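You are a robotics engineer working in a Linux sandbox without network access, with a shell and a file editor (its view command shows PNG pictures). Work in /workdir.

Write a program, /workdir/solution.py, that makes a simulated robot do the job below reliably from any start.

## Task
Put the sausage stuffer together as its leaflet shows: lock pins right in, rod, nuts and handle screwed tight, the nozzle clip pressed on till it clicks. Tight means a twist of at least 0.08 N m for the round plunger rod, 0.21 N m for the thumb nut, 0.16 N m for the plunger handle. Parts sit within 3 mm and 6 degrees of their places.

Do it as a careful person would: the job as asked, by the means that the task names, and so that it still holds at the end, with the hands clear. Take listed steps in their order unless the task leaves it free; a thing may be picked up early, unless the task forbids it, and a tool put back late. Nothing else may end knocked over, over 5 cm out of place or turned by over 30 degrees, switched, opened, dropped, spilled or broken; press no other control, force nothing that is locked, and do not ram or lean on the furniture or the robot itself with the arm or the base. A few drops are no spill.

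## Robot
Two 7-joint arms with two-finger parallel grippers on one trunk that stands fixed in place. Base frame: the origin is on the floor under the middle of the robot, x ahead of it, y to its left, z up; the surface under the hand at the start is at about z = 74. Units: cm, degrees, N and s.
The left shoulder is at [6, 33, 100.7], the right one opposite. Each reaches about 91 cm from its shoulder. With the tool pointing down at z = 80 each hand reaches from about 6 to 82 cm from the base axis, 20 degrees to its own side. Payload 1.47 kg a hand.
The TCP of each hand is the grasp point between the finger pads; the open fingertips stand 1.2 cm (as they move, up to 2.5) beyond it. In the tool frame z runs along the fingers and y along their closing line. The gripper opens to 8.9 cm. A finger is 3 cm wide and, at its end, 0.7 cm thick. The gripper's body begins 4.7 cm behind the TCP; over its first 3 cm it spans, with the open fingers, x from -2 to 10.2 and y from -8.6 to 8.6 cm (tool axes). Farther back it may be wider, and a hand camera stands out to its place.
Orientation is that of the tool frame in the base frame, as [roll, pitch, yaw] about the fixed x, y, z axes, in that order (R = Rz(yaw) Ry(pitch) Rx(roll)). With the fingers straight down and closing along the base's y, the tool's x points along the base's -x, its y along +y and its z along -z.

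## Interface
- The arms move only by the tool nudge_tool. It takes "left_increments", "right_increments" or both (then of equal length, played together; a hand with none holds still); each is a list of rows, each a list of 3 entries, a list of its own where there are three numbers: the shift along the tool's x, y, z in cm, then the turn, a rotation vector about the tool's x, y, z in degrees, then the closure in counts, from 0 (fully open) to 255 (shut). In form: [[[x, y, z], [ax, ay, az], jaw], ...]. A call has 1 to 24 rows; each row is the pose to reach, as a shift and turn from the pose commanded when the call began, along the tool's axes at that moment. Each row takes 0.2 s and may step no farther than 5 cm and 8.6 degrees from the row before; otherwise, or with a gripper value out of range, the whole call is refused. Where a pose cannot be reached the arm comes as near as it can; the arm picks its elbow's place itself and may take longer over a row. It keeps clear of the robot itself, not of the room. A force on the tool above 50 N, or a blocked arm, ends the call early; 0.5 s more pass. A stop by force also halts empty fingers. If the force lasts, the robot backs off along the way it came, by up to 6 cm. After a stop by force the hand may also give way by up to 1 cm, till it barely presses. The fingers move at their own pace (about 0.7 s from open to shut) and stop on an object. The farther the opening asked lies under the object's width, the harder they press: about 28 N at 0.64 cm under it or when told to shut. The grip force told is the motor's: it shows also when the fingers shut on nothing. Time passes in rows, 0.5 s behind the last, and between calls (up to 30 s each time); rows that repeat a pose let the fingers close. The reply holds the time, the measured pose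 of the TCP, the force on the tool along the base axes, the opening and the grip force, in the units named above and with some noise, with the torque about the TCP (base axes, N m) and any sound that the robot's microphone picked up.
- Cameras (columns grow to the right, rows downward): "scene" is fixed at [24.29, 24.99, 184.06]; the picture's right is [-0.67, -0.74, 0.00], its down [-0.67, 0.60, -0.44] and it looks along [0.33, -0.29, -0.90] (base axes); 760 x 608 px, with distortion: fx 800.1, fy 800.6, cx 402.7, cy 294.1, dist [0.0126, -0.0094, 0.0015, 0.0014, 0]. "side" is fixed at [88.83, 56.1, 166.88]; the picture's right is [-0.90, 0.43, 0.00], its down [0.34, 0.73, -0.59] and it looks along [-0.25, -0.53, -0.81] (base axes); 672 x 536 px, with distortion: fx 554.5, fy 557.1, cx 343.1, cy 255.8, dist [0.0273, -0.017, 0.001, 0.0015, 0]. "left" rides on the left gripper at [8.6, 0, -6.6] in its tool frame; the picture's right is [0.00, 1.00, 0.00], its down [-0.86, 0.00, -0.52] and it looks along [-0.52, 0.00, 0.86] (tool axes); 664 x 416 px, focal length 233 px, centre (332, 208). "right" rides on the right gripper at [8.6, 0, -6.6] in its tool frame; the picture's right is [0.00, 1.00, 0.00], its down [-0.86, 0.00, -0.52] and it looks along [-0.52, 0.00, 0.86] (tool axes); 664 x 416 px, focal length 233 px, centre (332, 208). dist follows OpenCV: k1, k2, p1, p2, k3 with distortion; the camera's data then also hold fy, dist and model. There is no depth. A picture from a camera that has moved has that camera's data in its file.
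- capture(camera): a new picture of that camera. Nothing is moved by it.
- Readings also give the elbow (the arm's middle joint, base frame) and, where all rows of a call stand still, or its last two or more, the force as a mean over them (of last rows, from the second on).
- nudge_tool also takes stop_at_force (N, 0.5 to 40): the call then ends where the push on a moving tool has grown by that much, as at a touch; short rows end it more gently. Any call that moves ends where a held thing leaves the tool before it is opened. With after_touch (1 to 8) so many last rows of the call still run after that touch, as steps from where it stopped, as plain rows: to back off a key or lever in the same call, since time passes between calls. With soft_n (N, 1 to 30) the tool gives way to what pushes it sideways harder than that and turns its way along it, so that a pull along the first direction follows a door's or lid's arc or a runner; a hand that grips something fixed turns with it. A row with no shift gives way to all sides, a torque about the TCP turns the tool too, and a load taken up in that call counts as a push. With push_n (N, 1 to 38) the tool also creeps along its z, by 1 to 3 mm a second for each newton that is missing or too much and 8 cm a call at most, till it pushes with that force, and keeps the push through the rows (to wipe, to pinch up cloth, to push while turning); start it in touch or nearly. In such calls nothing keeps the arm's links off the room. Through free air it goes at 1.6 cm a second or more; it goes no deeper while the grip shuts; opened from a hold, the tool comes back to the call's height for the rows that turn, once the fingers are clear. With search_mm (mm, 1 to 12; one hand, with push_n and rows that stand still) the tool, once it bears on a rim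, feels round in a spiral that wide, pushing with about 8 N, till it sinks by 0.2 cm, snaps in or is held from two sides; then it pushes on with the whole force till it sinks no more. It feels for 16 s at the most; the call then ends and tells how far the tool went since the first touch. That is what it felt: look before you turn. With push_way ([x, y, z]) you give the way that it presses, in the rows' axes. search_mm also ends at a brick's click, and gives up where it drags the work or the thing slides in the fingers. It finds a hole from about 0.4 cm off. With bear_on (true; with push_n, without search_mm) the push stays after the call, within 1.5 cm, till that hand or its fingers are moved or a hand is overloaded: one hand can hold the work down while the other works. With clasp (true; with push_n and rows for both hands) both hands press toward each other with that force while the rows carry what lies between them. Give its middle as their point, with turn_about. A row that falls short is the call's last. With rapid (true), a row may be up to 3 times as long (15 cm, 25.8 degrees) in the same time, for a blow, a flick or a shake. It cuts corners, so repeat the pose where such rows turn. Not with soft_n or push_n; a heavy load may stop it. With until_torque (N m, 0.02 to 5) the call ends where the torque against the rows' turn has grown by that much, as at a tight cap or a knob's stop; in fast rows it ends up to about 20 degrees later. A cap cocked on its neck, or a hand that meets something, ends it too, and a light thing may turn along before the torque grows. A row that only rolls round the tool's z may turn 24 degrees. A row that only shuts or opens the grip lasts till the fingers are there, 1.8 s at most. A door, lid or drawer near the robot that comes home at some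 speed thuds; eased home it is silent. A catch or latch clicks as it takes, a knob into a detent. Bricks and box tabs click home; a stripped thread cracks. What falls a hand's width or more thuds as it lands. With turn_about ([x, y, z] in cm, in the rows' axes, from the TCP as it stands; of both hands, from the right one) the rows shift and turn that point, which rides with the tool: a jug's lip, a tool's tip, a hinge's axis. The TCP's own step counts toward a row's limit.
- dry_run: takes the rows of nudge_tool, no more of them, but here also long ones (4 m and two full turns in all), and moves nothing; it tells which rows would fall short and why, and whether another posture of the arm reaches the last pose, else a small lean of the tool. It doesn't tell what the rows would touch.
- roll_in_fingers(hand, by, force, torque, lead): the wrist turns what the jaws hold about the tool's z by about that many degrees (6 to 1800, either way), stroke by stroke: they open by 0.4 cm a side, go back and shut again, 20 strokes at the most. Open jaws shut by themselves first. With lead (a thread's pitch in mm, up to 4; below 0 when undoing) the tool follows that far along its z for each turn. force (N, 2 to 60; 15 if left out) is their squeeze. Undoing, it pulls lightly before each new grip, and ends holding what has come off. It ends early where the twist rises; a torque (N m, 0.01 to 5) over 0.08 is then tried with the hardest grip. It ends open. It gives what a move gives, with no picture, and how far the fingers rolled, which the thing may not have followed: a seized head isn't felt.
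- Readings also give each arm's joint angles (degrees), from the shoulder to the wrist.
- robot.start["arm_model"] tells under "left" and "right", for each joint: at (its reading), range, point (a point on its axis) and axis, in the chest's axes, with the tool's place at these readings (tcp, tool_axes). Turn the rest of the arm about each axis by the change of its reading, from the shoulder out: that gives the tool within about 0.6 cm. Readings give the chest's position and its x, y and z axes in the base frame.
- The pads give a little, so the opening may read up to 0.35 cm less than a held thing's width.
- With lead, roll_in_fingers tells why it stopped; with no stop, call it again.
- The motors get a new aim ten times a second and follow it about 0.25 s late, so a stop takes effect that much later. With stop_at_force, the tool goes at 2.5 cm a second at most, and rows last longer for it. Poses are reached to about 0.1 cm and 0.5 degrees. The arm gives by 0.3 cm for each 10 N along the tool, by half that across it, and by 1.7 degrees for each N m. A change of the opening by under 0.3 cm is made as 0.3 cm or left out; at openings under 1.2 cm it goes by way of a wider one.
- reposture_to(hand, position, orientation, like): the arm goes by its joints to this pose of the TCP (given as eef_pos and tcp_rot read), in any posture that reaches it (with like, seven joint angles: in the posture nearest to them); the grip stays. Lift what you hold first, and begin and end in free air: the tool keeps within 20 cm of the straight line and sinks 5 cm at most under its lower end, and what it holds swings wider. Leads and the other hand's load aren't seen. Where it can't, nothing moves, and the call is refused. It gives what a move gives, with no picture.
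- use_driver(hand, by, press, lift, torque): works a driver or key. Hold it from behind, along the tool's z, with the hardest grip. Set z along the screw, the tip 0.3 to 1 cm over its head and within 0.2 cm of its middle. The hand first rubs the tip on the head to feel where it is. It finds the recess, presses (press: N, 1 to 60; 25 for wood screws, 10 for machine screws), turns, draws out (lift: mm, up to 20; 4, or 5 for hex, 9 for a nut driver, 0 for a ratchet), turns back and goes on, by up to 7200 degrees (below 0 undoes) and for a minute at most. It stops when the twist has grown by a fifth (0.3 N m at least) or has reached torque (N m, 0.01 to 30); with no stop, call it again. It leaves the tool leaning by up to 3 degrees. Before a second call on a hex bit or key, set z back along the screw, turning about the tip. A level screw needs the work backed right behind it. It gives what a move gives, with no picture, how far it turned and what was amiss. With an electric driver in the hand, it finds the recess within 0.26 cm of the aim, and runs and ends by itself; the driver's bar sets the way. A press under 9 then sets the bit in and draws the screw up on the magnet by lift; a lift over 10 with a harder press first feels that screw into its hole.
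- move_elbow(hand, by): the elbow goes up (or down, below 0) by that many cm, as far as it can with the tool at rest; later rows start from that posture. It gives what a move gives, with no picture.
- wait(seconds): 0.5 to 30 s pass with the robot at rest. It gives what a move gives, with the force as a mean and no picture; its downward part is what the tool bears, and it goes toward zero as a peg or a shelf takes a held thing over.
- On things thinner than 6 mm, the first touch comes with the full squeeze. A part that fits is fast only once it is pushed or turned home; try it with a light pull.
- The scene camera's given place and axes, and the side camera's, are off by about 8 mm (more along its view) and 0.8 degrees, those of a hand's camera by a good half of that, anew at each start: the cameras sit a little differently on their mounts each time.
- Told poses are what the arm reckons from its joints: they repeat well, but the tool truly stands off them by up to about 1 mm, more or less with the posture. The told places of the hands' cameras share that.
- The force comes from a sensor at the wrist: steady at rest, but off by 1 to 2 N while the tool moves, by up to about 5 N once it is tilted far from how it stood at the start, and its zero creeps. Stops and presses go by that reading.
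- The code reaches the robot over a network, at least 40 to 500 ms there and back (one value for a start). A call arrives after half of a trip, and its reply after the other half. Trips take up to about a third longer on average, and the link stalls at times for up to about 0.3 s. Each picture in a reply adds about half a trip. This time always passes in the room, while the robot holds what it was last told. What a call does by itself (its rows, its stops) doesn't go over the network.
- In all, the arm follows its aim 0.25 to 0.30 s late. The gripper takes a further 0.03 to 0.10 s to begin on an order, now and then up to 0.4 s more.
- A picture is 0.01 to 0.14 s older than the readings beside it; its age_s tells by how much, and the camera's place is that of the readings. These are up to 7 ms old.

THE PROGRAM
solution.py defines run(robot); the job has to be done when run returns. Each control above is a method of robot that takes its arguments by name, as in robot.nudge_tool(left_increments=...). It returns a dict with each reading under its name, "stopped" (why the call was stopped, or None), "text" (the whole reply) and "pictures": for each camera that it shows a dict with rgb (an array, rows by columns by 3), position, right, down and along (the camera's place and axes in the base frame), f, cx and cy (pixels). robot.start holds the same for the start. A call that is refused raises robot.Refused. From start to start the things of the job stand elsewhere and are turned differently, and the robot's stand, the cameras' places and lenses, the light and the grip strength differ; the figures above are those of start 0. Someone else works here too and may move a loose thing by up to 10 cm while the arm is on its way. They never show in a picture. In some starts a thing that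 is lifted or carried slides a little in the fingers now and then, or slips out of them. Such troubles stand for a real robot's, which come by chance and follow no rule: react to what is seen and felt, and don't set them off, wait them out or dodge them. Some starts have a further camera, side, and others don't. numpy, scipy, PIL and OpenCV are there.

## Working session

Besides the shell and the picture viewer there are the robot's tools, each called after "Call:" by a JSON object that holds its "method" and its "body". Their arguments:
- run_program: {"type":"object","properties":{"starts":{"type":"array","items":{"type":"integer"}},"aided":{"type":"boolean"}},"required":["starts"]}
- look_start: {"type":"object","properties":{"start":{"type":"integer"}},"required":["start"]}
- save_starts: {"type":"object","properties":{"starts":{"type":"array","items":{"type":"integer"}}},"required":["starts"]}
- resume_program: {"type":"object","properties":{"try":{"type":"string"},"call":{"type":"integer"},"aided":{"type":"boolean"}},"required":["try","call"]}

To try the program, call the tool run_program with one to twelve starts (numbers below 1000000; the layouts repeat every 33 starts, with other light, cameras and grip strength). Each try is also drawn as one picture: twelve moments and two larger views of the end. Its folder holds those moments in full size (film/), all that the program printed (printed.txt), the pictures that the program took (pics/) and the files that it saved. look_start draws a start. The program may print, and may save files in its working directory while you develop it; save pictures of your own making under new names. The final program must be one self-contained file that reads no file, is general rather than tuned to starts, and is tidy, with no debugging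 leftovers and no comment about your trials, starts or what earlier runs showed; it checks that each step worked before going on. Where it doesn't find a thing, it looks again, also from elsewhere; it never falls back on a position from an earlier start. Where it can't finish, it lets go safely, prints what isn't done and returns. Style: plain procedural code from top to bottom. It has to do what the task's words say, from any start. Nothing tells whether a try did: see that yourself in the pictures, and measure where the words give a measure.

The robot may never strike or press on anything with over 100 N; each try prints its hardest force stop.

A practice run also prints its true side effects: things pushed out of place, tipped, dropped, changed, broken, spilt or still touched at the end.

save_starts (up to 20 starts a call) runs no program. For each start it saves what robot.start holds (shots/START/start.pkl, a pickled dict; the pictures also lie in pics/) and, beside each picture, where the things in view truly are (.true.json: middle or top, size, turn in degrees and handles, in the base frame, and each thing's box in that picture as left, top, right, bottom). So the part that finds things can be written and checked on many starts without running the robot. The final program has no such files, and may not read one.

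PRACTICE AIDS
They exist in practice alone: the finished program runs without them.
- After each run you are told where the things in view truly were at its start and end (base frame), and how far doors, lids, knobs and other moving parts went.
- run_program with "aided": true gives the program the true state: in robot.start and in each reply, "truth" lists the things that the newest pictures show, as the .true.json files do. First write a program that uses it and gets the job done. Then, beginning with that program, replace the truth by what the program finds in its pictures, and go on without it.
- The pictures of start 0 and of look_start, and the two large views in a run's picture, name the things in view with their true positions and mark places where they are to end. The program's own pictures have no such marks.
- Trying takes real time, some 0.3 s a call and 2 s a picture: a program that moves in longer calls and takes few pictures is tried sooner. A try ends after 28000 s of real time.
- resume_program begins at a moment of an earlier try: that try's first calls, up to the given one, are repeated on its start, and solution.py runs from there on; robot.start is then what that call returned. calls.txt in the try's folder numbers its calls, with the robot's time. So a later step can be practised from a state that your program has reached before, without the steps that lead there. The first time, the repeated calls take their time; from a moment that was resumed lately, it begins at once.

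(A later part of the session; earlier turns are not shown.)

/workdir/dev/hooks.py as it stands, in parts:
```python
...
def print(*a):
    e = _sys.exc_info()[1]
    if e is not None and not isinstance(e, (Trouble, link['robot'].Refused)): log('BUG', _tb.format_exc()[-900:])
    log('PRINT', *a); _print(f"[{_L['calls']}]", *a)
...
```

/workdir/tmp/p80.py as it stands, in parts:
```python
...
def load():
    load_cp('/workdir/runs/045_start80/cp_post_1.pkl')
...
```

Call:
{"method": "run_program", "body": {"starts": [100,101,102,103,104,105,106,107,108,109,110,111]}}

```text
start 100: the program ran to its end; ended at 1656 s after 808 calls; force stops 0; side effects: none; picture: runs/046_start100/film.png
truly, at the start (base frame, cm): stuffer base middle [65.7, 8.1, 77.7], turned -98.0 degrees; yellow gasket middle [47.2, -8.2, 75.5], turned -98.0 degrees; white piston middle [78.3, -31.0, 76.3], turned 47.0 degrees; blue seal middle [45.5, -19.6, 75.6], turned -98.0 degrees; steel barrel middle [73.6, -11.2, 79.0], turned -89.0 degrees; square post middle [72.8, 38.3, 84.3], turned -97.0 degrees; lock pin middle [52.4, 19.1, 74.8], turned -106.0 degrees; square post middle [71.5, 28.4, 84.3], turned -97.0 degrees; lock pin middle [53.5, 12.0, 74.8], turned -98.0 degrees; red crossbar middle [63.1, -21.5, 74.7], turned 97.0 degrees; white nozzle middle [47.8, 37.0, 76.8], turned -88.0 degrees; thumb nut middle [52.8, 5.5, 74.9], turned -83.0 degrees; thumb nut middle [40.1, 11.0, 74.9], turned 73.0 degrees; round plunger rod middle [72.2, 33.4, 81.1], turned -97.0 degrees; plunger handle middle [60.9, 24.8, 75.1], turned 4.0 degrees; nozzle clip middle [44.9, 18.3, 74.7], turned -43.0 degrees
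truly, at the end (base frame, cm): stuffer base middle [59.8, 3.0, 77.7], turned -89.0 degrees; yellow gasket middle [59.8, 2.9, 80.3], turned -172.0 degrees; white piston middle [59.9, 2.9, 83.7], turned -38.0 degrees; blue seal middle [59.9, 2.9, 82.8], turned 27.0 degrees; steel barrel middle [59.9, 3.0, 85.6], turned 1.0 degrees; square post middle [59.7, 11.2, 85.0], turned 88.0 degrees; lock pin middle [58.8, 11.1, 77.6], turned -92.0 degrees; square post middle [59.9, -5.2, 85.0], turned -92.0 degrees; lock pin middle [59.0, -5.2, 77.6], turned -86.0 degrees; red crossbar middle [59.8, 2.9, 92.7], turned -89.0 degrees; white nozzle middle [50.1, 2.8, 77.6], turned -89.0 degrees; thumb nut middle [59.9, -5.3, 94.3], turned 136.0 degrees; thumb nut middle [59.7, 11.2, 94.3], turned 61.0 degrees; round plunger rod middle [59.9, 2.9, 91.2], turned -40.0 degrees; plunger handle middle [59.9, 2.9, 97.9], turned 91.0 degrees; nozzle clip middle [54.2, 2.9, 79.8], turned 90.0 degrees
The sausage stuffer is put together.

start 101: the program ran to its end; ended at 1290 s after 746 calls; force stops 0; side effects: none; picture: runs/046_start101/film.png
truly, at the start (base frame, cm): stuffer base middle [70.1, 8.0, 77.7], turned -92.0 degrees; yellow gasket middle [52.6, -13.8, 75.5], turned -94.0 degrees; white piston middle [69.4, -31.0, 76.3], turned -83.0 degrees; blue seal middle [51.8, -25.2, 75.6], turned -94.0 degrees; steel barrel middle [69.4, -12.8, 79.0], turned 123.0 degrees; square post middle [73.5, 35.5, 84.3], turned -90.0 degrees; lock pin middle [55.1, 17.8, 74.8], turned -82.0 degrees; square post middle [73.5, 25.5, 84.3], turned -90.0 degrees; lock pin middle [57.8, 11.8, 74.8], turned -107.0 degrees; red crossbar middle [40.7, -15.3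, 74.7], turned -107.0 degrees; white nozzle middle [50.0, 39.4, 76.8], turned -96.0 degrees; thumb nut middle [52.3, 4.6, 74.9], turned -163.0 degrees; thumb nut middle [46.2, 3.7, 74.9], turned -58.0 degrees; round plunger rod middle [73.5, 30.5, 81.1], turned -90.0 degrees; plunger handle middle [55.5, 28.9, 75.1], turned -2.0 degrees; nozzle clip middle [45.2, 29.6, 74.7], turned 112.0 degrees
truly, at the end (base frame, cm): stuffer base middle [57.6, 5.9, 77.7], turned -92.0 degrees; yellow gasket middle [57.5, 5.9, 80.3], turned -144.0 degrees; white piston middle [57.6, 5.9, 83.7], turned 148.0 degrees; blue seal middle [57.6, 5.9, 82.8], turned -85.0 degrees; steel barrel middle [57.6, 5.8, 85.6], turned -135.0 degrees; square post middle [57.9, 14.0, 85.0], turned 85.0 degrees; lock pin middle [57.1, 14.0, 77.6], turned -96.0 degrees; square post middle [57.2, -2.3, 85.0], turned -95.0 degrees; lock pin middle [56.4, -2.3, 77.6], turned -94.0 degrees; red crossbar middle [57.6, 5.8, 92.7], turned 88.0 degrees; white nozzle middle [47.9, 6.2, 77.6], turned -92.0 degrees; thumb nut middle [57.9, 14.0, 94.3], turned -29.0 degrees; thumb nut middle [57.2, -2.3, 94.3], turned -39.0 degrees; round plunger rod middle [57.6, 5.9, 91.2], turned -85.0 degrees; plunger handle middle [57.6, 5.9, 97.9], turned 88.0 degrees; nozzle clip middle [52.0, 6.1, 79.8], turned 88.0 degrees
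Trouble: the fingers did not close on the crossbar as they should.
Trouble: the crossbar has moved.
The sausage stuffer is put together.

start 102: the program ran to its end; ended at 1608 s after 736 calls; force stops 0; side effects: none; picture: runs/046_start102/film.png
truly, at the start (base frame, cm): stuffer base middle [69.2, -1.9, 77.7], turned -91.0 degrees; yellow gasket middle [50.0, -19.9, 75.5], turned -110.0 degrees; white piston middle [70.8, -42.8, 76.3], turned 166.0 degrees; blue seal middle [46.1, -30.7, 75.6], turned -110.0 degrees; steel barrel middle [72.6, -22.2, 79.0], turned 3.0 degrees; square post middle [72.0, 27.0, 84.3], turned -88.0 degrees; lock pin middle [51.9, 11.1, 74.8], turned -71.0 degrees; square post middle [72.3, 17.0, 84.3], turned -88.0 degrees; lock pin middle [54.0, 4.6, 74.8], turned -62.0 degrees; red crossbar middle [63.4, -25.6, 74.7], turned -85.0 degrees; white nozzle middle [65.8, 36.4, 76.8], turned -118.0 degrees; thumb nut middle [52.4, -2.8, 74.9], turned 132.0 degrees; thumb nut middle [46.4, -1.4, 74.9], turned -30.0 degrees; round plunger rod middle [72.2, 22.0, 81.1], turned -88.0 degrees; plunger handle middle [61.8, 21.2, 75.6], turned -85.0 degrees; nozzle clip middle [55.6, 19.4, 74.7], turned -95.0 degrees
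truly, at the end (base frame, cm): stuffer base middle [59.8, 0.0, 77.7], turned -90.0 degrees; yellow gasket middle [59.8, 0.1, 80.3], turned -156.0 degrees; white piston middle [59.8, 0.1, 83.7], turned 41.0 degrees; blue seal middle [59.8, 0.0, 82.8], turned -31.0 degrees; steel barrel middle [59.8, -0.1, 85.6], turned 92.0 degrees; square post middle [59.8, 8.2, 85.0], turned -93.0 degrees; lock pin middle [58.9, 8.2, 77.6], turned -92.0 degrees; square post middle [59.8, -8.2, 85.0], turned -93.0 degrees; lock pin middle [59.0, -8.2, 77.6], turned -88.0 degrees; red crossbar middle [59.8, 0.0, 92.7], turned 91.0 degrees; white nozzle middle [50.1, -0.1, 77.6], turned -90.0 degrees; thumb nut middle [59.8, -8.2, 94.3], turned 148.0 degrees; thumb nut middle [59.8, 8.2, 94.3], turned 32.0 degrees; round plunger rod middle [59.8, 0.1, 91.2], turned 59.0 degrees; plunger handle middle [59.8, 0.1, 97.9], turned 90.0 degrees; nozzle clip middle [54.2, 0.0, 79.8], turned 91.0 degrees
The sausage stuffer is put together.

start 103: the program ran to its end; ended at 1383 s after 722 calls; force stops 0; side effects: none; picture: runs/046_start103/film.png
truly, at the start (base frame, cm): stuffer base middle [69.6, -3.6, 77.7], turned -83.0 degrees; yellow gasket middle [52.4, -22.2, 75.5], turned -85.0 degrees; white piston middle [69.3, -22.3, 76.3], turned 156.0 degrees; blue seal middle [53.3, -33.6, 75.6], turned -85.0 degrees; steel barrel middle [35.2, -10.5, 79.0], turned -4.0 degrees; square post middle [73.5, 25.5, 84.3], turned -90.0 degrees; lock pin middle [52.7, 5.1, 74.8], turned -103.0 degrees; square post middle [73.5, 15.5, 84.3], turned -90.0 degrees; lock pin middle [57.2, 0.9, 74.8], turned -89.0 degrees; red crossbar middle [68.2, -43.9, 74.7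], turned 173.0 degrees; white nozzle middle [61.0, 25.4, 76.8], turned -90.0 degrees; thumb nut middle [57.4, -5.4, 74.9], turned 96.0 degrees; thumb nut middle [49.6, -1.7, 74.9], turned 73.0 degrees; round plunger rod middle [73.5, 20.5, 81.1], turned -90.0 degrees; plunger handle middle [63.3, 14.9, 75.1], turned 141.0 degrees; nozzle clip middle [43.8, 28.7, 74.7], turned -164.0 degrees
truly, at the end (base frame, cm): stuffer base middle [59.1, -2.5, 77.7], turned -88.0 degrees; yellow gasket middle [59.1, -2.5, 80.3], turned -157.0 degrees; white piston middle [59.1, -2.4, 83.7], turned 57.0 degrees; blue seal middle [59.1, -2.4, 82.8], turned 90.0 degrees; steel barrel middle [59.1, -2.5, 85.6], turned -78.0 degrees; square post middle [58.7, 5.6, 85.0], turned -90.0 degrees; lock pin middle [57.9, 5.6, 77.6], turned -91.0 degrees; square post middle [59.4, -10.7, 85.0], turned -90.0 degrees; lock pin middle [58.5, -10.7, 77.6], turned -89.0 degrees; red crossbar middle [59.1, -2.5, 92.7], turned -87.0 degrees; white nozzle middle [49.4, -3.0, 77.6], turned -87.0 degrees; thumb nut middle [59.4, -10.7, 94.3], turned 59.0 degrees; thumb nut middle [58.7, 5.6, 94.3], turned -8.0 degrees; round plunger rod middle [59.1, -2.4, 91.2], turned -159.0 degrees; plunger handle middle [59.1, -2.4, 97.9], turned 92.0 degrees; nozzle clip middle [53.5, -2.7, 79.8], turned 93.0 degrees
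Trouble: the nut 1 has moved.
The sausage stuffer is put together.

start 104: the program ran to its end; ended at 1541 s after 762 calls; force stops 0; side effects: none; picture: runs/046_start104/film.png
truly, at the start (base frame, cm): stuffer base middle [66.2, 8.2, 77.7], turned -92.0 degrees; yellow gasket middle [53.9, -11.3, 75.5], turned -81.0 degrees; white piston middle [73.5, -31.0, 76.3], turned 31.0 degrees; blue seal middle [55.8, -22.7, 75.6], turned -81.0 degrees; steel barrel middle [72.1, -11.7, 79.0], turned -84.0 degrees; square post middle [71.5, 36.4, 84.3], turned -85.0 degrees; lock pin middle [53.0, 14.1, 74.8], turned -95.0 degrees; square post middle [72.4, 26.4, 84.3], turned -85.0 degrees; lock pin middle [53.2, 9.1, 74.8], turned -60.0 degrees; red crossbar middle [36.7, -13.3, 74.7], turned -114.0 degrees; white nozzle middle [59.0, 44.7, 76.8], turned -76.0 degrees; thumb nut middle [46.3, 8.9, 74.9], turned 38.0 degrees; thumb nut middle [51.9, 3.0, 74.9], turned -31.0 degrees; round plunger rod middle [71.9, 31.4, 81.1], turned -85.0 degrees; plunger handle middle [60.2, 30.5, 75.1], turned 51.0 degrees; nozzle clip middle [51.5, 25.5, 74.7], turned 82.0 degrees
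truly, at the end (base frame, cm): stuffer base middle [57.6, 7.6, 77.7], turned -89.0 degrees; yellow gasket middle [57.6, 7.6, 80.3], turned -155.0 degrees; white piston middle [57.8, 7.5, 83.7], turned 64.0 degrees; blue seal middle [57.8, 7.6, 82.8], turned -121.0 degrees; steel barrel middle [57.7, 7.6, 85.6], turned 118.0 degrees; square post middle [57.4, 15.7, 85.0], turned 89.0 degrees; lock pin middle [56.6, 15.7, 77.6], turned -87.0 degrees; square post middle [57.8, -0.6, 85.0], turned -92.0 degrees; lock pin middle [57.0, -0.7, 77.6], turned -87.0 degrees; red crossbar middle [57.7, 7.6, 92.7], turned 92.0 degrees; white nozzle middle [47.9, 7.3, 77.6], turned -88.0 degrees; thumb nut middle [57.4, 15.7, 94.3], turned 144.0 degrees; thumb nut middle [57.8, -0.6, 94.3], turned -104.0 degrees; round plunger rod middle [57.8, 7.5, 91.2], turned -116.0 degrees; plunger handle middle [57.8, 7.5, 97.9], turned -89.0 degrees; nozzle clip middle [52.1, 7.4, 79.8], turned 92.0 degrees
Trouble: the fingers met something on their way to the seal.
Trouble: the fingers met something on their way to the seal.
The sausage stuffer is put together.

start 105: the program ran to its end; ended at 1388 s after 732 calls; force stops 0; side effects: none; picture: runs/046_start105/film.png
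truly, at the start (base frame, cm): stuffer base middle [68.7, 1.6, 77.7], turned -96.0 degrees; yellow gasket middle [52.9, -19.3, 75.5], turned -76.0 degrees; white piston middle [76.0, -31.9, 76.3], turned 3.0 degrees; blue seal middle [55.6, -30.5, 75.6], turned -76.0 degrees; steel barrel middle [73.2, -16.0, 79.0], turned -90.0 degrees; square post middle [71.2, 28.1, 84.3], turned -87.0 degrees; lock pin middle [49.4, 8.7, 74.8], turned -92.0 degrees; square post middle [71.7, 18.1, 84.3], turned -87.0 degrees; lock pin middle [56.3, -2.2, 74.8], turned -78.0 degrees; red crossbar middle [64.4, -32.4, 74.7], turned -91.0 degrees; white nozzle middle [68.9, 37.5, 76.8], turned -58.0 degrees; thumb nut middle [40.5, 0.1, 74.9], turned -59.0 degrees; thumb nut middle [51.9, -9.6, 74.9], turned -17.0 degrees; round plunger rod middle [71.5, 23.1, 81.1], turned -87.0 degrees; plunger handle middle [61.9, 22.3, 75.1], turned -100.0 degrees; nozzle clip middle [32.8, 15.4, 74.7], turned 125.0 degrees
truly, at the end (base frame, cm): stuffer base middle [59.8, 0.6, 77.7], turned -89.0 degrees; yellow gasket middle [59.9, 0.5, 80.3], turned -165.0 degrees; white piston middle [59.9, 0.6, 83.7], turned -28.0 degrees; blue seal middle [60.0, 0.6, 82.8], turned 103.0 degrees; steel barrel middle [59.9, 0.5, 85.6], turned 89.0 degrees; square post middle [59.8, 8.8, 85.0], turned -92.0 degrees; lock pin middle [58.9, 8.7, 77.6], turned -92.0 degrees; square post middle [59.9, -7.6, 85.0], turned -92.0 degrees; lock pin middle [59.1, -7.6, 77.6], turned -92.0 degrees; red crossbar middle [59.8, 0.5, 92.7], turned 91.0 degrees; white nozzle middle [50.2, 0.6, 77.6], turned -89.0 degrees; thumb nut middle [59.8, 8.8, 94.3], turned 19.0 degrees; thumb nut middle [59.9, -7.6,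 94.3], turned 19.0 degrees; round plunger rod middle [59.9, 0.6, 91.2], turned 59.0 degrees; plunger handle middle [59.9, 0.6, 97.9], turned 90.0 degrees; nozzle clip middle [54.3, 0.5, 79.8], turned 91.0 degrees
The sausage stuffer is put together.

start 106: the program ran to its end; ended at 1455 s after 823 calls; force stops 0; side effects: none; picture: runs/046_start106/film.png
truly, at the start (base frame, cm): stuffer base middle [70.1, 6.1, 77.7], turned -86.0 degrees; yellow gasket middle [49.9, -10.5, 75.5], turned -81.0 degrees; white piston middle [78.2, -32.4, 76.3], turned -155.0 degrees; blue seal middle [51.7, -21.8, 75.6], turned -81.0 degrees; steel barrel middle [73.7, -14.9, 79.0], turned -88.0 degrees; square post middle [73.5, 35.5, 84.3], turned -90.0 degrees; lock pin middle [52.2, 18.2, 74.8], turned -74.0 degrees; square post middle [73.5, 25.5, 84.3], turned -90.0 degrees; lock pin middle [56.8, 12.7, 74.8], turned -80.0 degrees; red crossbar middle [61.1, -28.3, 74.7], turned -90.0 degrees; white nozzle middle [53.7, 44.6, 76.8], turned -108.0 degrees; thumb nut middle [59.2, 3.5, 74.9], turned 108.0 degrees; thumb nut middle [59.1, -6.6, 74.9], turned -33.0 degrees; round plunger rod middle [73.5, 30.5, 81.1], turned -90.0 degrees; plunger handle middle [63.4, 22.8, 75.1], turned -30.0 degrees; nozzle clip middle [61.9, 31.6, 74.7], turned -43.0 degrees
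truly, at the end (base frame, cm): stuffer base middle [60.8, 1.0, 77.7], turned -89.0 degrees; yellow gasket middle [60.8, 1.1, 80.3], turned 14.0 degrees; white piston middle [60.7, 1.1, 83.7], turned 65.0 degrees; blue seal middle [60.7, 1.1, 82.8], turned -111.0 degrees; steel barrel middle [60.8, 1.1, 85.6], turned 2.0 degrees; square post middle [60.7, 9.2, 85.0], turned 89.0 degrees; lock pin middle [59.9, 9.2, 77.6], turned -92.0 degrees; square post middle [60.9, -7.1, 85.1], turned -91.0 degrees; lock pin middle [60.0, -7.2, 77.6], turned -88.0 degrees; red crossbar middle [60.7, 1.1, 92.7], turned 91.0 degrees; white nozzle middle [51.1, 0.9, 77.6], turned -89.0 degrees; thumb nut middle [60.7, 9.2, 94.3], turned -145.0 degrees; thumb nut middle [60.9, -7.1, 94.3], turned -153.0 degrees; round plunger rod middle [60.7, 1.1, 91.2], turned -71.0 degrees; plunger handle middle [60.7, 1.1, 97.9], turned 91.0 degrees; nozzle clip middle [55.2, 1.0, 79.8], turned 91.0 degrees
Trouble: the gasket slipped out of the fingers.
Trouble: the crossbar did not go in.
The sausage stuffer is put together.

start 107: the program ran to its end; ended at 1227 s after 722 calls; force stops 0; side effects: none; picture: runs/046_start107/film.png
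truly, at the start (base frame, cm): stuffer base middle [64.7, -1.8, 77.7], turned -88.0 degrees; yellow gasket middle [46.8, -21.9, 75.5], turned -89.0 degrees; white piston middle [77.7, -36.5, 76.3], turned 137.0 degrees; blue seal middle [46.9, -33.4, 75.6], turned -89.0 degrees; steel barrel middle [72.5, -21.4, 79.0], turned -95.0 degrees; square post middle [73.2, 24.9, 84.3], turned -92.0 degrees; lock pin middle [51.5, 10.1, 74.8], turned -97.0 degrees; square post middle [72.9, 14.9, 84.3], turned -92.0 degrees; lock pin middle [50.0, 2.2, 74.8], turned -73.0 degrees; red crossbar middle [62.5, -26.7, 74.7], turned -93.0 degrees; white nozzle middle [54.1, 35.0, 76.8], turned -125.0 degrees; thumb nut middle [45.6, -4.8, 74.9], turned 36.0 degrees; thumb nut middle [49.8, -12.8, 74.9], turned -94.0 degrees; round plunger rod middle [73.0, 19.9, 81.1], turned -92.0 degrees; plunger handle middle [64.7, 18.4, 75.1], turned -76.0 degrees; nozzle clip middle [40.8, 20.1, 74.7], turned -24.0 degrees
truly, at the end (base frame, cm): stuffer base middle [60.8, -1.1, 77.7], turned -85.0 degrees; yellow gasket middle [60.8, -1.0, 80.3], turned -144.0 degrees; white piston middle [61.0, -1.0, 83.7], turned 7.0 degrees; blue seal middle [60.9, -0.9, 82.8], turned -112.0 degrees; steel barrel middle [60.9, -1.0, 85.6], turned -1.0 degrees; square post middle [60.0, 7.1, 85.0], turned -87.0 degrees; lock pin middle [59.2, 7.0, 77.6], turned -88.0 degrees; square post middle [61.6, -9.2, 85.0], turned -88.0 degrees; lock pin middle [60.8, -9.2, 77.6], turned -82.0 degrees; red crossbar middle [60.9, -1.0, 92.7], turned -85.0 degrees; white nozzle middle [51.2, -2.0, 77.6], turned -84.0 degrees; thumb nut middle [60.0, 7.1, 94.3], turned 120.0 degrees; thumb nut middle [61.6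, -9.2, 94.3], turned -118.0 degrees; round plunger rod middle [61.0, -1.0, 91.2], turned 96.0 degrees; plunger handle middle [61.0, -1.0, 97.9], turned -85.0 degrees; nozzle clip middle [55.3, -1.6, 79.8], turned 95.0 degrees
Trouble: the rod has slid in the fingers.
The sausage stuffer is put together.

start 108: the program ran to its end; ended at 1445 s after 716 calls; force stops 0; side effects: none; picture: runs/046_start108/film.png
truly, at the start (base frame, cm): stuffer base middle [67.8, 9.9, 77.7], turned -93.0 degrees; yellow gasket middle [48.1, -10.5, 75.5], turned -111.0 degrees; white piston middle [65.6, -33.0, 76.3], turned -39.0 degrees; blue seal middle [44.0, -21.2, 75.6], turned -111.0 degrees; steel barrel middle [81.2, -32.4, 79.0], turned -157.0 degrees; square post middle [71.6, 37.2, 84.3], turned -88.0 degrees; lock pin middle [50.5, 18.9, 74.8], turned -112.0 degrees; square post middle [72.1, 27.3, 84.3], turned -88.0 degrees; lock pin middle [55.9, 12.0, 74.8], turned -121.0 degrees; red crossbar middle [69.1, -15.2, 74.7], turned -86.0 degrees; white nozzle middle [57.6, 45.6, 76.8], turned -121.0 degrees; thumb nut middle [45.3, 8.2, 74.9], turned 10.0 degrees; thumb nut middle [56.6, 6.5, 74.9], turned -93.0 degrees; round plunger rod middle [71.9, 32.3, 81.1], turned -88.0 degrees; plunger handle middle [55.0, 27.2, 75.1], turned -138.0 degrees; nozzle clip middle [39.6, 23.9, 74.7], turned -168.0 degrees
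truly, at the end (base frame, cm): stuffer base middle [56.5, 8.6, 77.7], turned -92.0 degrees; yellow gasket middle [56.5, 8.6, 80.3], turned -158.0 degrees; white piston middle [56.6, 8.7, 83.7], turned -143.0 degrees; blue seal middle [56.6, 8.7, 82.8], turned -3.0 degrees; steel barrel middle [56.6, 8.6, 85.6], turned -39.0 degrees; square post middle [56.8, 16.7, 85.0], turned 86.0 degrees; lock pin middle [56.0, 16.8, 77.6], turned -91.0 degrees; square post middle [56.3, 0.4, 85.1], turned -93.0 degrees; lock pin middle [55.4, 0.4, 77.6], turned -93.0 degrees; red crossbar middle [56.7, 8.6, 92.7], turned -92.0 degrees; white nozzle middle [46.9, 8.9, 77.6], turned -90.0 degrees; thumb nut middle [56.8, 16.7, 94.3], turned 72.0 degrees; thumb nut middle [56.3, 0.5, 94.3], turned 10.0 degrees; round plunger rod middle [56.6, 8.7, 91.2], turned 61.0 degrees; plunger handle middle [56.6, 8.7, 97.9], turned -92.0 degrees; nozzle clip middle [51.0, 8.8, 79.8], turned 89.0 degrees
The sausage stuffer is put together.

start 109: the program ran to its end; ended at 1295 s after 723 calls; force stops 0; side effects: none; picture: runs/046_start109/film.png
truly, at the start (base frame, cm): stuffer base middle [67.3, 7.6, 77.7], turned -93.0 degrees; yellow gasket middle [49.5, -15.1, 75.5], turned -74.0 degrees; white piston middle [70.5, -33.7, 76.3], turned -30.0 degrees; blue seal middle [52.6, -26.2, 75.6], turned -74.0 degrees; steel barrel middle [71.9, -12.9, 79.0], turned -172.0 degrees; square post middle [65.9, 33.4, 84.3], turned -77.0 degrees; lock pin middle [55.4, 4.5, 74.8], turned -69.0 degrees; square post middle [68.2, 23.7, 84.3], turned -77.0 degrees; lock pin middle [53.6, 11.0, 74.8], turned -99.0 degrees; red crossbar middle [62.7, -16.0, 74.7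], turned -90.0 degrees; white nozzle middle [63.0, 44.9, 76.8], turned -75.0 degrees; thumb nut middle [43.5, -5.7, 74.9], turned 147.0 degrees; thumb nut middle [45.4, 11.6, 74.9], turned 1.0 degrees; round plunger rod middle [67.1, 28.6, 81.1], turned -77.0 degrees; plunger handle middle [45.0, 32.7, 75.1], turned -172.0 degrees; nozzle clip middle [57.2, 28.4, 74.7], turned 93.0 degrees
truly, at the end (base frame, cm): stuffer base middle [56.8, 7.6, 77.7], turned -93.0 degrees; yellow gasket middle [56.9, 7.5, 80.3], turned -136.0 degrees; white piston middle [56.9, 7.5, 83.7], turned -151.0 degrees; blue seal middle [56.9, 7.6, 82.8], turned -74.0 degrees; steel barrel middle [56.9, 7.6, 85.6], turned -70.0 degrees; square post middle [57.2, 15.7, 85.0], turned 85.0 degrees; lock pin middle [55.6, -0.6, 77.6], turned -89.0 degrees; square post middle [56.4, -0.6, 85.0], turned 85.0 degrees; lock pin middle [56.4, 15.8, 77.6], turned -95.0 degrees; red crossbar middle [56.9, 7.6, 92.7], turned -92.0 degrees; white nozzle middle [47.2, 7.9, 77.6], turned -92.0 degrees; thumb nut middle [56.4, -0.6, 94.3], turned -149.0 degrees; thumb nut middle [57.2, 15.7, 94.3], turned -133.0 degrees; round plunger rod middle [56.9, 7.5, 91.2], turned 105.0 degrees; plunger handle middle [56.9, 7.5, 97.9], turned -93.0 degrees; nozzle clip middle [51.3, 7.8, 79.8], turned 88.0 degrees
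The sausage stuffer is put together.

start 110: the program ran to its end; ended at 1881 s after 889 calls; force stops 0; side effects: none; picture: runs/046_start110/film.png
truly, at the start (base frame, cm): stuffer base middle [66.2, 8.0, 77.7], turned -90.0 degrees; yellow gasket middle [53.1, -13.4, 75.5], turned -96.0 degrees; white piston middle [69.1, -27.0, 76.3], turned 10.0 degrees; blue seal middle [52.0, -24.8, 75.6], turned -96.0 degrees; steel barrel middle [66.4, -11.7, 79.0], turned 118.0 degrees; square post middle [73.5, 35.5, 84.3], turned -90.0 degrees; lock pin middle [51.0, 15.7, 74.8], turned -105.0 degrees; square post middle [73.5, 25.5, 84.3], turned -90.0 degrees; lock pin middle [52.6, 6.8, 74.8], turned -93.0 degrees; red crossbar middle [59.9, -37.3, 74.7], turned 13.0 degrees; white nozzle middle [61.6, 42.2, 76.8], turned -58.0 degrees; thumb nut middle [54.9, 0.8, 74.9], turned 78.0 degrees; thumb nut middle [43.4, -5.1, 74.9], turned -90.0 degrees; round plunger rod middle [73.5, 30.5, 81.1], turned -90.0 degrees; plunger handle middle [59.4, 34.3, 75.1], turned -178.0 degrees; nozzle clip middle [46.6, 22.3, 74.7], turned -5.0 degrees
truly, at the end (base frame, cm): stuffer base middle [57.1, 6.8, 77.7], turned -87.0 degrees; yellow gasket middle [57.1, 6.8, 80.3], turned 27.0 degrees; white piston middle [57.2, 6.8, 83.7], turned 155.0 degrees; blue seal middle [57.2, 6.9, 82.8], turned 21.0 degrees; steel barrel middle [57.2, 6.9, 85.6], turned -165.0 degrees; square post middle [56.6, 15.0, 85.0], turned 92.0 degrees; lock pin middle [55.8, 14.9, 77.6], turned -89.0 degrees; square post middle [57.6, -1.3, 85.0], turned 91.0 degrees; lock pin middle [56.8, -1.4, 77.6], turned -88.0 degrees; red crossbar middle [57.2, 6.9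, 92.7], turned -86.0 degrees; white nozzle middle [47.4, 6.3, 77.6], turned -82.0 degrees; thumb nut middle [56.6, 15.0, 94.3], turned -88.0 degrees; thumb nut middle [57.6, -1.3, 94.3], turned 38.0 degrees; round plunger rod middle [57.2, 6.8, 91.2], turned 69.0 degrees; plunger handle middle [57.2, 6.8, 97.9], turned -87.0 degrees; nozzle clip middle [51.6, 6.5, 79.8], turned 94.0 degrees
Trouble: the rod slipped out of the fingers.
Trouble: the post 1 has slid in the fingers.
Trouble: the left arm met something on its way.
Trouble: the post 1 slipped out of the fingers.
Trouble: the nozzle slipped out of the fingers.
The sausage stuffer is put together.

start 111: the program ran to its end; ended at 1301 s after 709 calls; force stops 0; side effects: none; picture: runs/046_start111/film.png
truly, at the start (base frame, cm): stuffer base middle [67.9, 8.5, 77.7], turned -87.0 degrees; yellow gasket middle [51.6, -15.5, 75.5], turned -86.0 degrees; white piston middle [77.0, -31.9, 76.3], turned 19.0 degrees; blue seal middle [52.3, -27.0, 75.6], turned -86.0 degrees; steel barrel middle [72.1, -15.5, 79.0], turned -149.0 degrees; square post middle [70.2, 34.3, 84.3], turned -87.0 degrees; lock pin middle [49.2, 17.9, 74.8], turned -61.0 degrees; square post middle [70.7, 24.3, 84.3], turned -87.0 degrees; lock pin middle [49.7, 7.9, 74.8], turned -81.0 degrees; red crossbar middle [62.4, -21.3, 74.7], turned 85.0 degrees; white nozzle middle [58.9, 42.4, 76.8], turned -101.0 degrees; thumb nut middle [56.2, -0.8, 74.9], turned -80.0 degrees; thumb nut middle [40.6, -10.7, 74.9], turned 125.0 degrees; round plunger rod middle [70.5, 29.3, 81.1], turned -87.0 degrees; plunger handle middle [54.3, 33.6, 75.1], turned -4.0 degrees; nozzle clip middle [59.1, 23.4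, 74.7], turned 171.0 degrees
truly, at the end (base frame, cm): stuffer base middle [57.8, 5.1, 77.7], turned -89.0 degrees; yellow gasket middle [57.8, 5.2, 80.3], turned -130.0 degrees; white piston middle [57.9, 5.3, 83.7], turned 35.0 degrees; blue seal middle [57.9, 5.2, 82.8], turned -22.0 degrees; steel barrel middle [57.9, 5.2, 85.6], turned -59.0 degrees; square post middle [57.7, 13.3, 85.0], turned -92.0 degrees; lock pin middle [56.9, 13.3, 77.6], turned -93.0 degrees; square post middle [57.9, -3.0, 85.0], turned 88.0 degrees; lock pin middle [57.1, -3.0, 77.6], turned -91.0 degrees; red crossbar middle [57.9, 5.2, 92.7], turned -89.0 degrees; white nozzle middle [48.1, 5.0, 77.6], turned -89.0 degrees; thumb nut middle [57.7, 13.3, 94.3], turned 136.0 degrees; thumb nut middle [57.9, -3.0, 94.3], turned 113.0 degrees; round plunger rod middle [57.9, 5.3, 91.2], turned 121.0 degrees; plunger handle middle [57.9, 5.3, 97.9], turned -89.0 degrees; nozzle clip middle [52.2, 5.1, 79.8], turned 91.0 degrees
The sausage stuffer is put together.
```

```bash
cd /workdir && ls runs/046_start110 && ls runs/046_start110/film runs/046_start110/pics | head -30 && head -5 runs/046_start110/calls.txt | cut -c1-400 && tail -3 runs/046_start110/calls.txt | cut -c1-400; cat runs/046_start110/printed.txt
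```

```text
calls.txt
film
film.png
pics
printed.txt
solution.py
runs/046_start110/film:
00_0s.png
01_39s.png
02_123s.png
03_200s.png
04_290s.png
05_412s.png
06_615s.png
07_843s.png
08_1123s.png
09_1383s.png
10_1616s.png
11_1881s.png

runs/046_start110/pics:
000_left.json
000_left.png
000_right.json
000_right.png
000_scene.json
000_scene.png
000_side.json
000_side.png
006_left.json
006_left.png
008_left.json
008_left.png
012_left.json
012_left.png
014_left.json
1 1.3 s reposture_to
2 5.6 s reposture_to
3 6.6 s nudge_tool
4 8.2 s reposture_to
5 8.5 s capture
884 1876.0 s reposture_to
885 1879.8 s reposture_to
886 1880.8 s reposture_to
Trouble: the rod slipped out of the fingers.
Trouble: the post 1 has slid in the fingers.
Trouble: the left arm met something on its way.
Trouble: the post 1 slipped out of the fingers.
Trouble: the nozzle slipped out of the fingers.
The sausage stuffer is put together.
```

View /workdir/runs/046_start110/film.png

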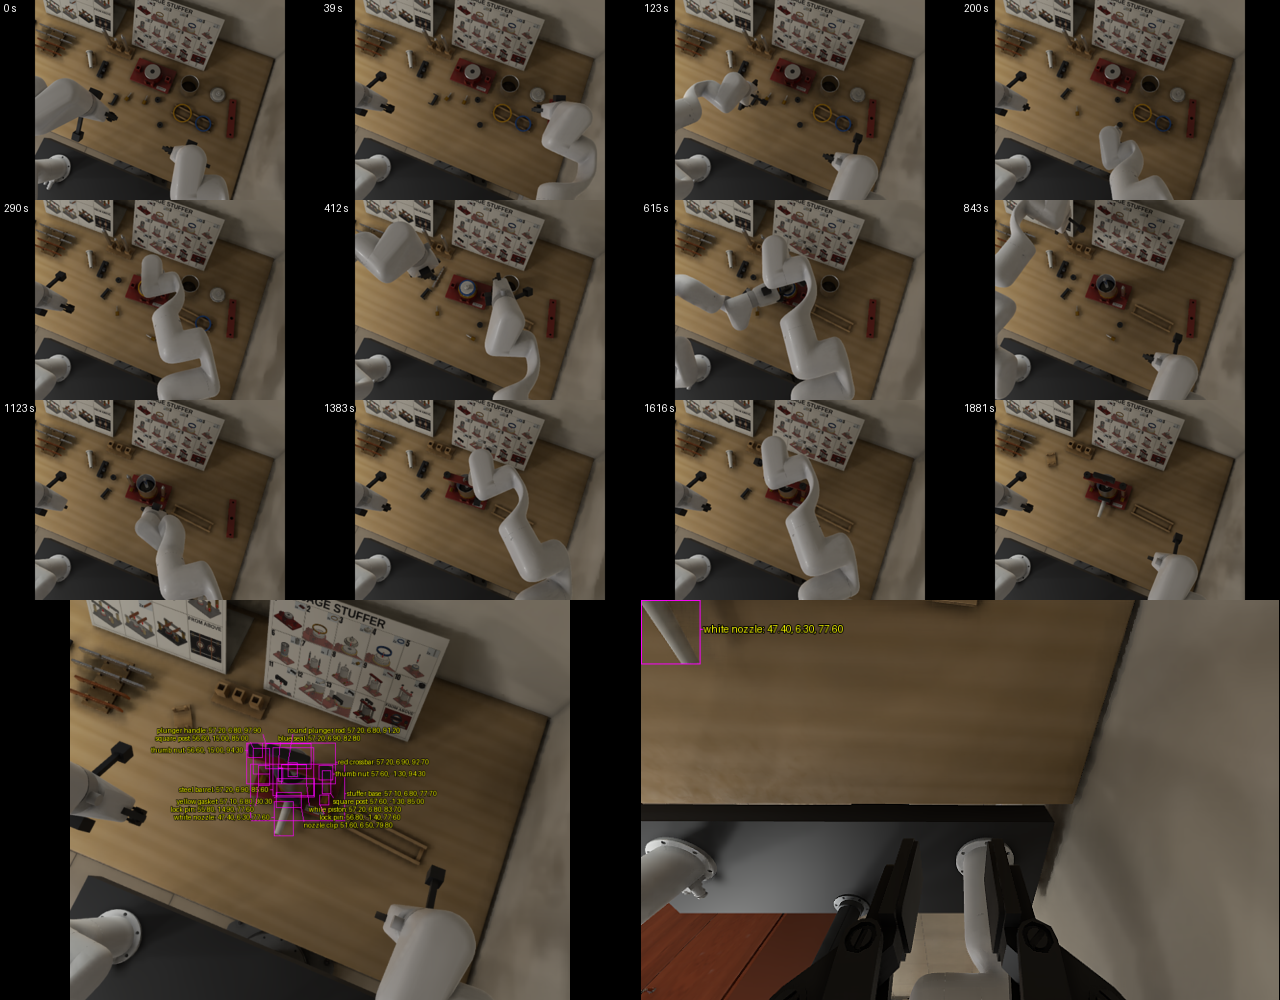

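```bash
cd /workdir && cat > tmp/meas46.py <<'EOF'
import numpy as np
# base gasket piston seal barrel post pin post pin crossbar nozzle nut nut rod handle clip : x y z yaw
D={
100:"59.8 3.0 77.7 -89;59.8 2.9 80.3 0;59.9 2.9 83.7 0;59.9 2.9 82.8 0;59.9 3.0 85.6 0;59.7 11.2 85.0 88;58.8 11.1 77.6 -92;59.9 -5.2 85.0 -92;59.0 -5.2 77.6 -86;59.8 2.9 92.7 -89;50.1 2.8 77.6 -89;59.9 -5.3 94.3 0;59.7 11.2 94.3 0;59.9 2.9 91.2 0;59.9 2.9 97.9 91;54.2 2.9 79.8 90",
101:"57.6 5.9 77.7 -92;57.5 5.9 80.3 0;57.6 5.9 83.7 0;57.6 5.9 82.8 0;57.6 5.8 85.6 0;57.9 14.0 85.0 85;57.1 14.0 77.6 -96;57.2 -2.3 85.0 -95;56.4 -2.3 77.6 -94;57.6 5.8 92.7 88;47.9 6.2 77.6 -92;57.9 14.0 94.3 0;57.2 -2.3 94.3 0;57.6 5.9 91.2 0;57.6 5.9 97.9 88;52.0 6.1 79.8 88",
102:"59.8 0.0 77.7 -90;59.8 0.1 80.3 0;59.8 0.1 83.7 0;59.8 0.0 82.8 0;59.8 -0.1 85.6 0;59.8 8.2 85.0 -93;58.9 8.2 77.6 -92;59.8 -8.2 85.0 -93;59.0 -8.2 77.6 -88;59.8 0.0 92.7 91;50.1 -0.1 77.6 -90;59.8 -8.2 94.3 0;59.8 8.2 94.3 0;59.8 0.1 91.2 0;59.8 0.1 97.9 90;54.2 0.0 79.8 91",
103:"59.1 -2.5 77.7 -88;59.1 -2.5 80.3 0;59.1 -2.4 83.7 0;59.1 -2.4 82.8 0;59.1 -2.5 85.6 0;58.7 5.6 85.0 -90;57.9 5.6 77.6 -91;59.4 -10.7 85.0 -90;58.5 -10.7 77.6 -89;59.1 -2.5 92.7 -87;49.4 -3.0 77.6 -87;59.4 -10.7 94.3 0;58.7 5.6 94.3 0;59.1 -2.4 91.2 0;59.1 -2.4 97.9 92;53.5 -2.7 79.8 93",
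104:"57.6 7.6 77.7 -89;57.6 7.6 80.3 0;57.8 7.5 83.7 0;57.8 7.6 82.8 0;57.7 7.6 85.6 0;57.4 15.7 85.0 89;56.6 15.7 77.6 -87;57.8 -0.6 85.0 -92;57.0 -0.7 77.6 -87;57.7 7.6 92.7 92;47.9 7.3 77.6 -88;57.4 15.7 94.3 0;57.8 -0.6 94.3 0;57.8 7.5 91.2 0;57.8 7.5 97.9 -89;52.1 7.4 79.8 92",
105:"59.8 0.6 77.7 -89;59.9 0.5 80.3 0;59.9 0.6 83.7 0;60.0 0.6 82.8 0;59.9 0.5 85.6 0;59.8 8.8 85.0 -92;58.9 8.7 77.6 -92;59.9 -7.6 85.0 -92;59.1 -7.6 77.6 -92;59.8 0.5 92.7 91;50.2 0.6 77.6 -89;59.8 8.8 94.3 0;59.9 -7.6 94.3 0;59.9 0.6 91.2 0;59.9 0.6 97.9 90;54.3 0.5 79.8 91",
106:"60.8 1.0 77.7 -89;60.8 1.1 80.3 0;60.7 1.1 83.7 0;60.7 1.1 82.8 0;60.8 1.1 85.6 0;60.7 9.2 85.0 89;59.9 9.2 77.6 -92;60.9 -7.1 85.1 -91;60.0 -7.2 77.6 -88;60.7 1.1 92.7 91;51.1 0.9 77.6 -89;60.7 9.2 94.3 0;60.9 -7.1 94.3 0;60.7 1.1 91.2 0;60.7 1.1 97.9 91;55.2 1.0 79.8 91",
107:"60.8 -1.1 77.7 -85;60.8 -1.0 80.3 0;61.0 -1.0 83.7 0;60.9 -0.9 82.8 0;60.9 -1.0 85.6 0;60.0 7.1 85.0 -87;59.2 7.0 77.6 -88;61.6 -9.2 85.0 -88;60.8 -9.2 77.6 -82;60.9 -1.0 92.7 -85;51.2 -2.0 77.6 -84;60.0 7.1 94.3 0;61.6 -9.2 94.3 0;61.0 -1.0 91.2 0;61.0 -1.0 97.9 -85;55.3 -1.6 79.8 95",
108:"56.5 8.6 77.7 -92;56.5 8.6 80.3 0;56.6 8.7 83.7 0;56.6 8.7 82.8 0;56.6 8.6 85.6 0;56.8 16.7 85.0 86;56.0 16.8 77.6 -91;56.3 0.4 85.1 -93;55.4 0.4 77.6 -93;56.7 8.6 92.7 -92;46.9 8.9 77.6 -90;56.8 16.7 94.3 0;56.3 0.5 94.3 0;56.6 8.7 91.2 0;56.6 8.7 97.9 -92;51.0 8.8 79.8 89",
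109:"56.8 7.6 77.7 -93;56.9 7.5 80.3 0;56.9 7.5 83.7 0;56.9 7.6 82.8 0;56.9 7.6 85.6 0;57.2 15.7 85.0 85;55.6 -0.6 77.6 -89;56.4 -0.6 85.0 85;56.4 15.8 77.6 -95;56.9 7.6 92.7 -92;47.2 7.9 77.6 -92;56.4 -0.6 94.3 0;57.2 15.7 94.3 0;56.9 7.5 91.2 0;56.9 7.5 97.9 -93;51.3 7.8 79.8 88",
110:"57.1 6.8 77.7 -87;57.1 6.8 80.3 0;57.2 6.8 83.7 0;57.2 6.9 82.8 0;57.2 6.9 85.6 0;56.6 15.0 85.0 92;55.8 14.9 77.6 -89;57.6 -1.3 85.0 91;56.8 -1.4 77.6 -88;57.2 6.9 92.7 -86;47.4 6.3 77.6 -82;56.6 15.0 94.3 0;57.6 -1.3 94.3 0;57.2 6.8 91.2 0;57.2 6.8 97.9 -87;51.6 6.5 79.8 94",
111:"57.8 5.1 77.7 -89;57.8 5.2 80.3 0;57.9 5.3 83.7 0;57.9 5.2 82.8 0;57.9 5.2 85.6 0;57.7 13.3 85.0 -92;56.9 13.3 77.6 -93;57.9 -3.0 85.0 88;57.1 -3.0 77.6 -91;57.9 5.2 92.7 -89;48.1 5.0 77.6 -89;57.7 13.3 94.3 0;57.9 -3.0 94.3 0;57.9 5.3 91.2 0;57.9 5.3 97.9 -89;52.2 5.1 79.8 91"}
N="gasket piston seal barrel post pin post pin crossbar nozzle nut nut rod handle clip".split()
W={'gasket':(0,0,80.29),'piston':(0,0,83.68),'seal':(0,0,82.79),'barrel':(0,0,85.58),'post':(0,8.2,85.03),'pin':(-0.7,8.2,77.6),'crossbar':(0,0,92.66),'nozzle':(-9.66,0,77.8),'nut':(0,8.2,94.25),'rod':(0,0,91.17),'handle':(0,0,97.8),'clip':(-5.48,0,79.76)}
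for s,t in D.items():
    R=np.array([[float(v) for v in r.split()] for r in t.split(';')]); a=np.radians(R[0,3]+90); c,si=np.cos(a),np.sin(a); out=[];ang=[]
    for n,r in zip(N,R[1:]):
        dx,dy=r[:2]-R[0,:2]; p=np.array([c*dx+si*dy,-si*dx+c*dy,r[2]])
        if W[n][1]: p[1]=abs(p[1])
        out.append((round(10*np.linalg.norm(p-W[n]),1),n,(10*(p-W[n])).round(1).tolist()))
        if n in('post','pin','crossbar','nozzle','handle','clip'): ang.append((abs((r[3]-R[0,3]+90)%180-90),n))
    print(s,sorted(out)[::-1][:3],max(ang))
EOF
python3 tmp/meas46.py; grep -n "true\|place" start0/pics/000_scene.json | head -5; ls start0/pics; python3 -c "
import json;d=json.load(open('/workdir/shots/0/pics/000_scene.true.json'));print(json.dumps(d)[:1500])"
```

```text
100 [(np.float64(2.4), 'pin', [-2.4, -0.2, 0.0]), (np.float64(2.1), 'nozzle', [-0.4, -0.3, -2.0]), (np.float64(1.8), 'pin', [-1.6, -0.8, 0.0])] (np.float64(3.0), 'post')
101 [(np.float64(2.2), 'pin', [-2.1, 0.4, 0.0]), (np.float64(2.1), 'nozzle', [-0.4, -0.4, -2.0]), (np.float64(1.5), 'pin', [-0.8, -1.2, 0.0])] (np.float64(4.0), 'pin')
102 [(np.float64(2.3), 'nozzle', [-0.4, -1.0, -2.0]), (np.float64(2.0), 'pin', [-2.0, 0.0, 0.0]), (np.float64(1.4), 'handle', [0.0, 1.0, 1.0])] (np.float64(3.0), 'post')
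103 [(np.float64(2.6), 'nozzle', [-0.5, -1.6, -2.0]), (np.float64(2.3), 'pin', [-2.2, -0.6, 0.0]), (np.float64(1.9), 'pin', [-1.9, -0.3, 0.0])] (np.float64(3.0), 'pin')
104 [(np.float64(2.4), 'nozzle', [-0.4, -1.3, -2.0]), (np.float64(2.4), 'handle', [2.0, -1.0, 1.0]), (np.float64(2.3), 'rod', [2.0, -1.0, 0.3])] (np.float64(3.0), 'post')
105 [(np.float64(2.7), 'nozzle', [0.6, 1.7, -2.0]), (np.float64(2.0), 'seal', [2.0, -0.0, 0.1]), (np.float64(1.5), 'post', [1.4, -0.0, -0.3])] (np.float64(3.0), 'post')
106 [(np.float64(2.4), 'pin', [-2.4, -0.2, 0.0]), (np.float64(2.2), 'nozzle', [-0.4, 0.7, -2.0]), (np.float64(1.7), 'handle', [-1.0, 1.0, 1.0])] (np.float64(3.0), 'pin')
107 [(np.float64(2.4), 'handle', [2.1, 0.8, 1.0]), (np.float64(2.3), 'rod', [2.1, 0.8, 0.3]), (np.float64(2.2), 'seal', [1.2, 1.9, 0.1])] (np.float64(3.0), 'post')
108 [(np.float64(2.1), 'nozzle', [0.6, -0.4, -2.0]), (np.float64(2.0), 'crossbar', [2.0, 0.1, 0.4]), (np.float64(1.7), 'handle', [1.0, 1.0, 1.0])] (np.float64(2.0), 'post')
109 [(np.float64(2.9), 'nozzle', [0.6, -2.0, -2.0]), (np.float64(1.7), 'handle', [1.1, -0.9, 1.0]), (np.float64(1.4), 'rod', [1.1, -0.9, 0.3])] (np.float64(4.0), 'pin')
110 [(np.float64(2.1), 'nozzle', [-0.5, 0.1, -2.0]), (np.float64(1.8), 'pin', [-1.7, -0.4, 0.0]), (np.float64(1.5), 'crossbar', [1.1, 0.9, 0.4])] (np.float64(5.0), 'nozzle')
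111 [(np.float64(2.4), 'handle', [1.0, 2.0, 1.0]), (np.float64(2.3), 'rod', [1.0, 2.0, 0.3]), (np.float64(2.2), 'piston', [1.0, 2.0, 0.2])] (np.float64(4.0), 'pin')
000_left.json
000_left.png
000_right.json
000_right.png
000_scene.json
000_scene.png
000_side.json
000_side.png
{"time_s": 0.0, "things": [{"name": "stuffer base", "centre": [73.5, 1.7, 77.7], "size": [21.6, 13.2, 7.4], "yaw": -81.0, "tilt": 0, "foot_top_z": [74.0, 81.4], "box": [224, 224, 382, 373]}, {"name": "yellow gasket", "centre": [58.2, -20.8, 75.5], "size": [9.4, 9.4, 0.6], "yaw": -91.0, "tilt": 0, "foot_top_z": [75.2, 75.8], "box": [451, 248, 512, 304]}, {"name": "white piston", "centre": [83.3, -35.8, 76.3], "size": [7.9, 7.9, 4.6], "yaw": 152.0, "tilt": 0, "foot_top_z": [74.0, 78.6], "box": [421, 107, 467, 148]}, {"name": "blue seal", "centre": [58.0, -32.3, 75.6], "size": [8.0, 8.0, 0.8], "yaw": -91.0, "tilt": 0, "foot_top_z": [75.2, 76.0], "box": [510, 211, 562, 258]}, {"name": "steel barrel", "centre": [72.4, -18.0, 79.0], "size": [8.7, 8.7, 10.0], "yaw": -99.0, "tilt": 0, "foot_top_z": [74.0, 84.0], "box": [378, 172, 437, 254]}, {"name": "square post", "centre": [73.9, 29.5, 84.3], "size": [1.4, 1.4, 19.1], "yaw": -99.0, "tilt": 0, "foot_top_z": [74.8, 93.9], "box": [103, 358, 151, 409]}, {"name": "lock pin", "centre": [58.4, 16.3, 74.8], "size": [1.9, 1.6, 5.0], "yaw": -97.0, "tilt": 90, "foot_top_z": [74.0, 75.6]}, {"name": "square post", "centre": [72.4, 19.6, 84.3], "size": [1.4, 1.4, 19.1], "yaw": -99.0, "tilt": 0, "foot_top_z": [74.8, 93.9], "box": [179, 319, 215, 373]}, {"name": "lock pin", "centre": [54.8, 7.5, 74.8], "size": [1.9, 1.6, 5.0], "yaw": -111.0, "tilt": 90, "foot_top_z": [74.0, 75.6], "box": [347, 394, 365, 428]}, {"name": "red crossbar", "centre": [4
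```

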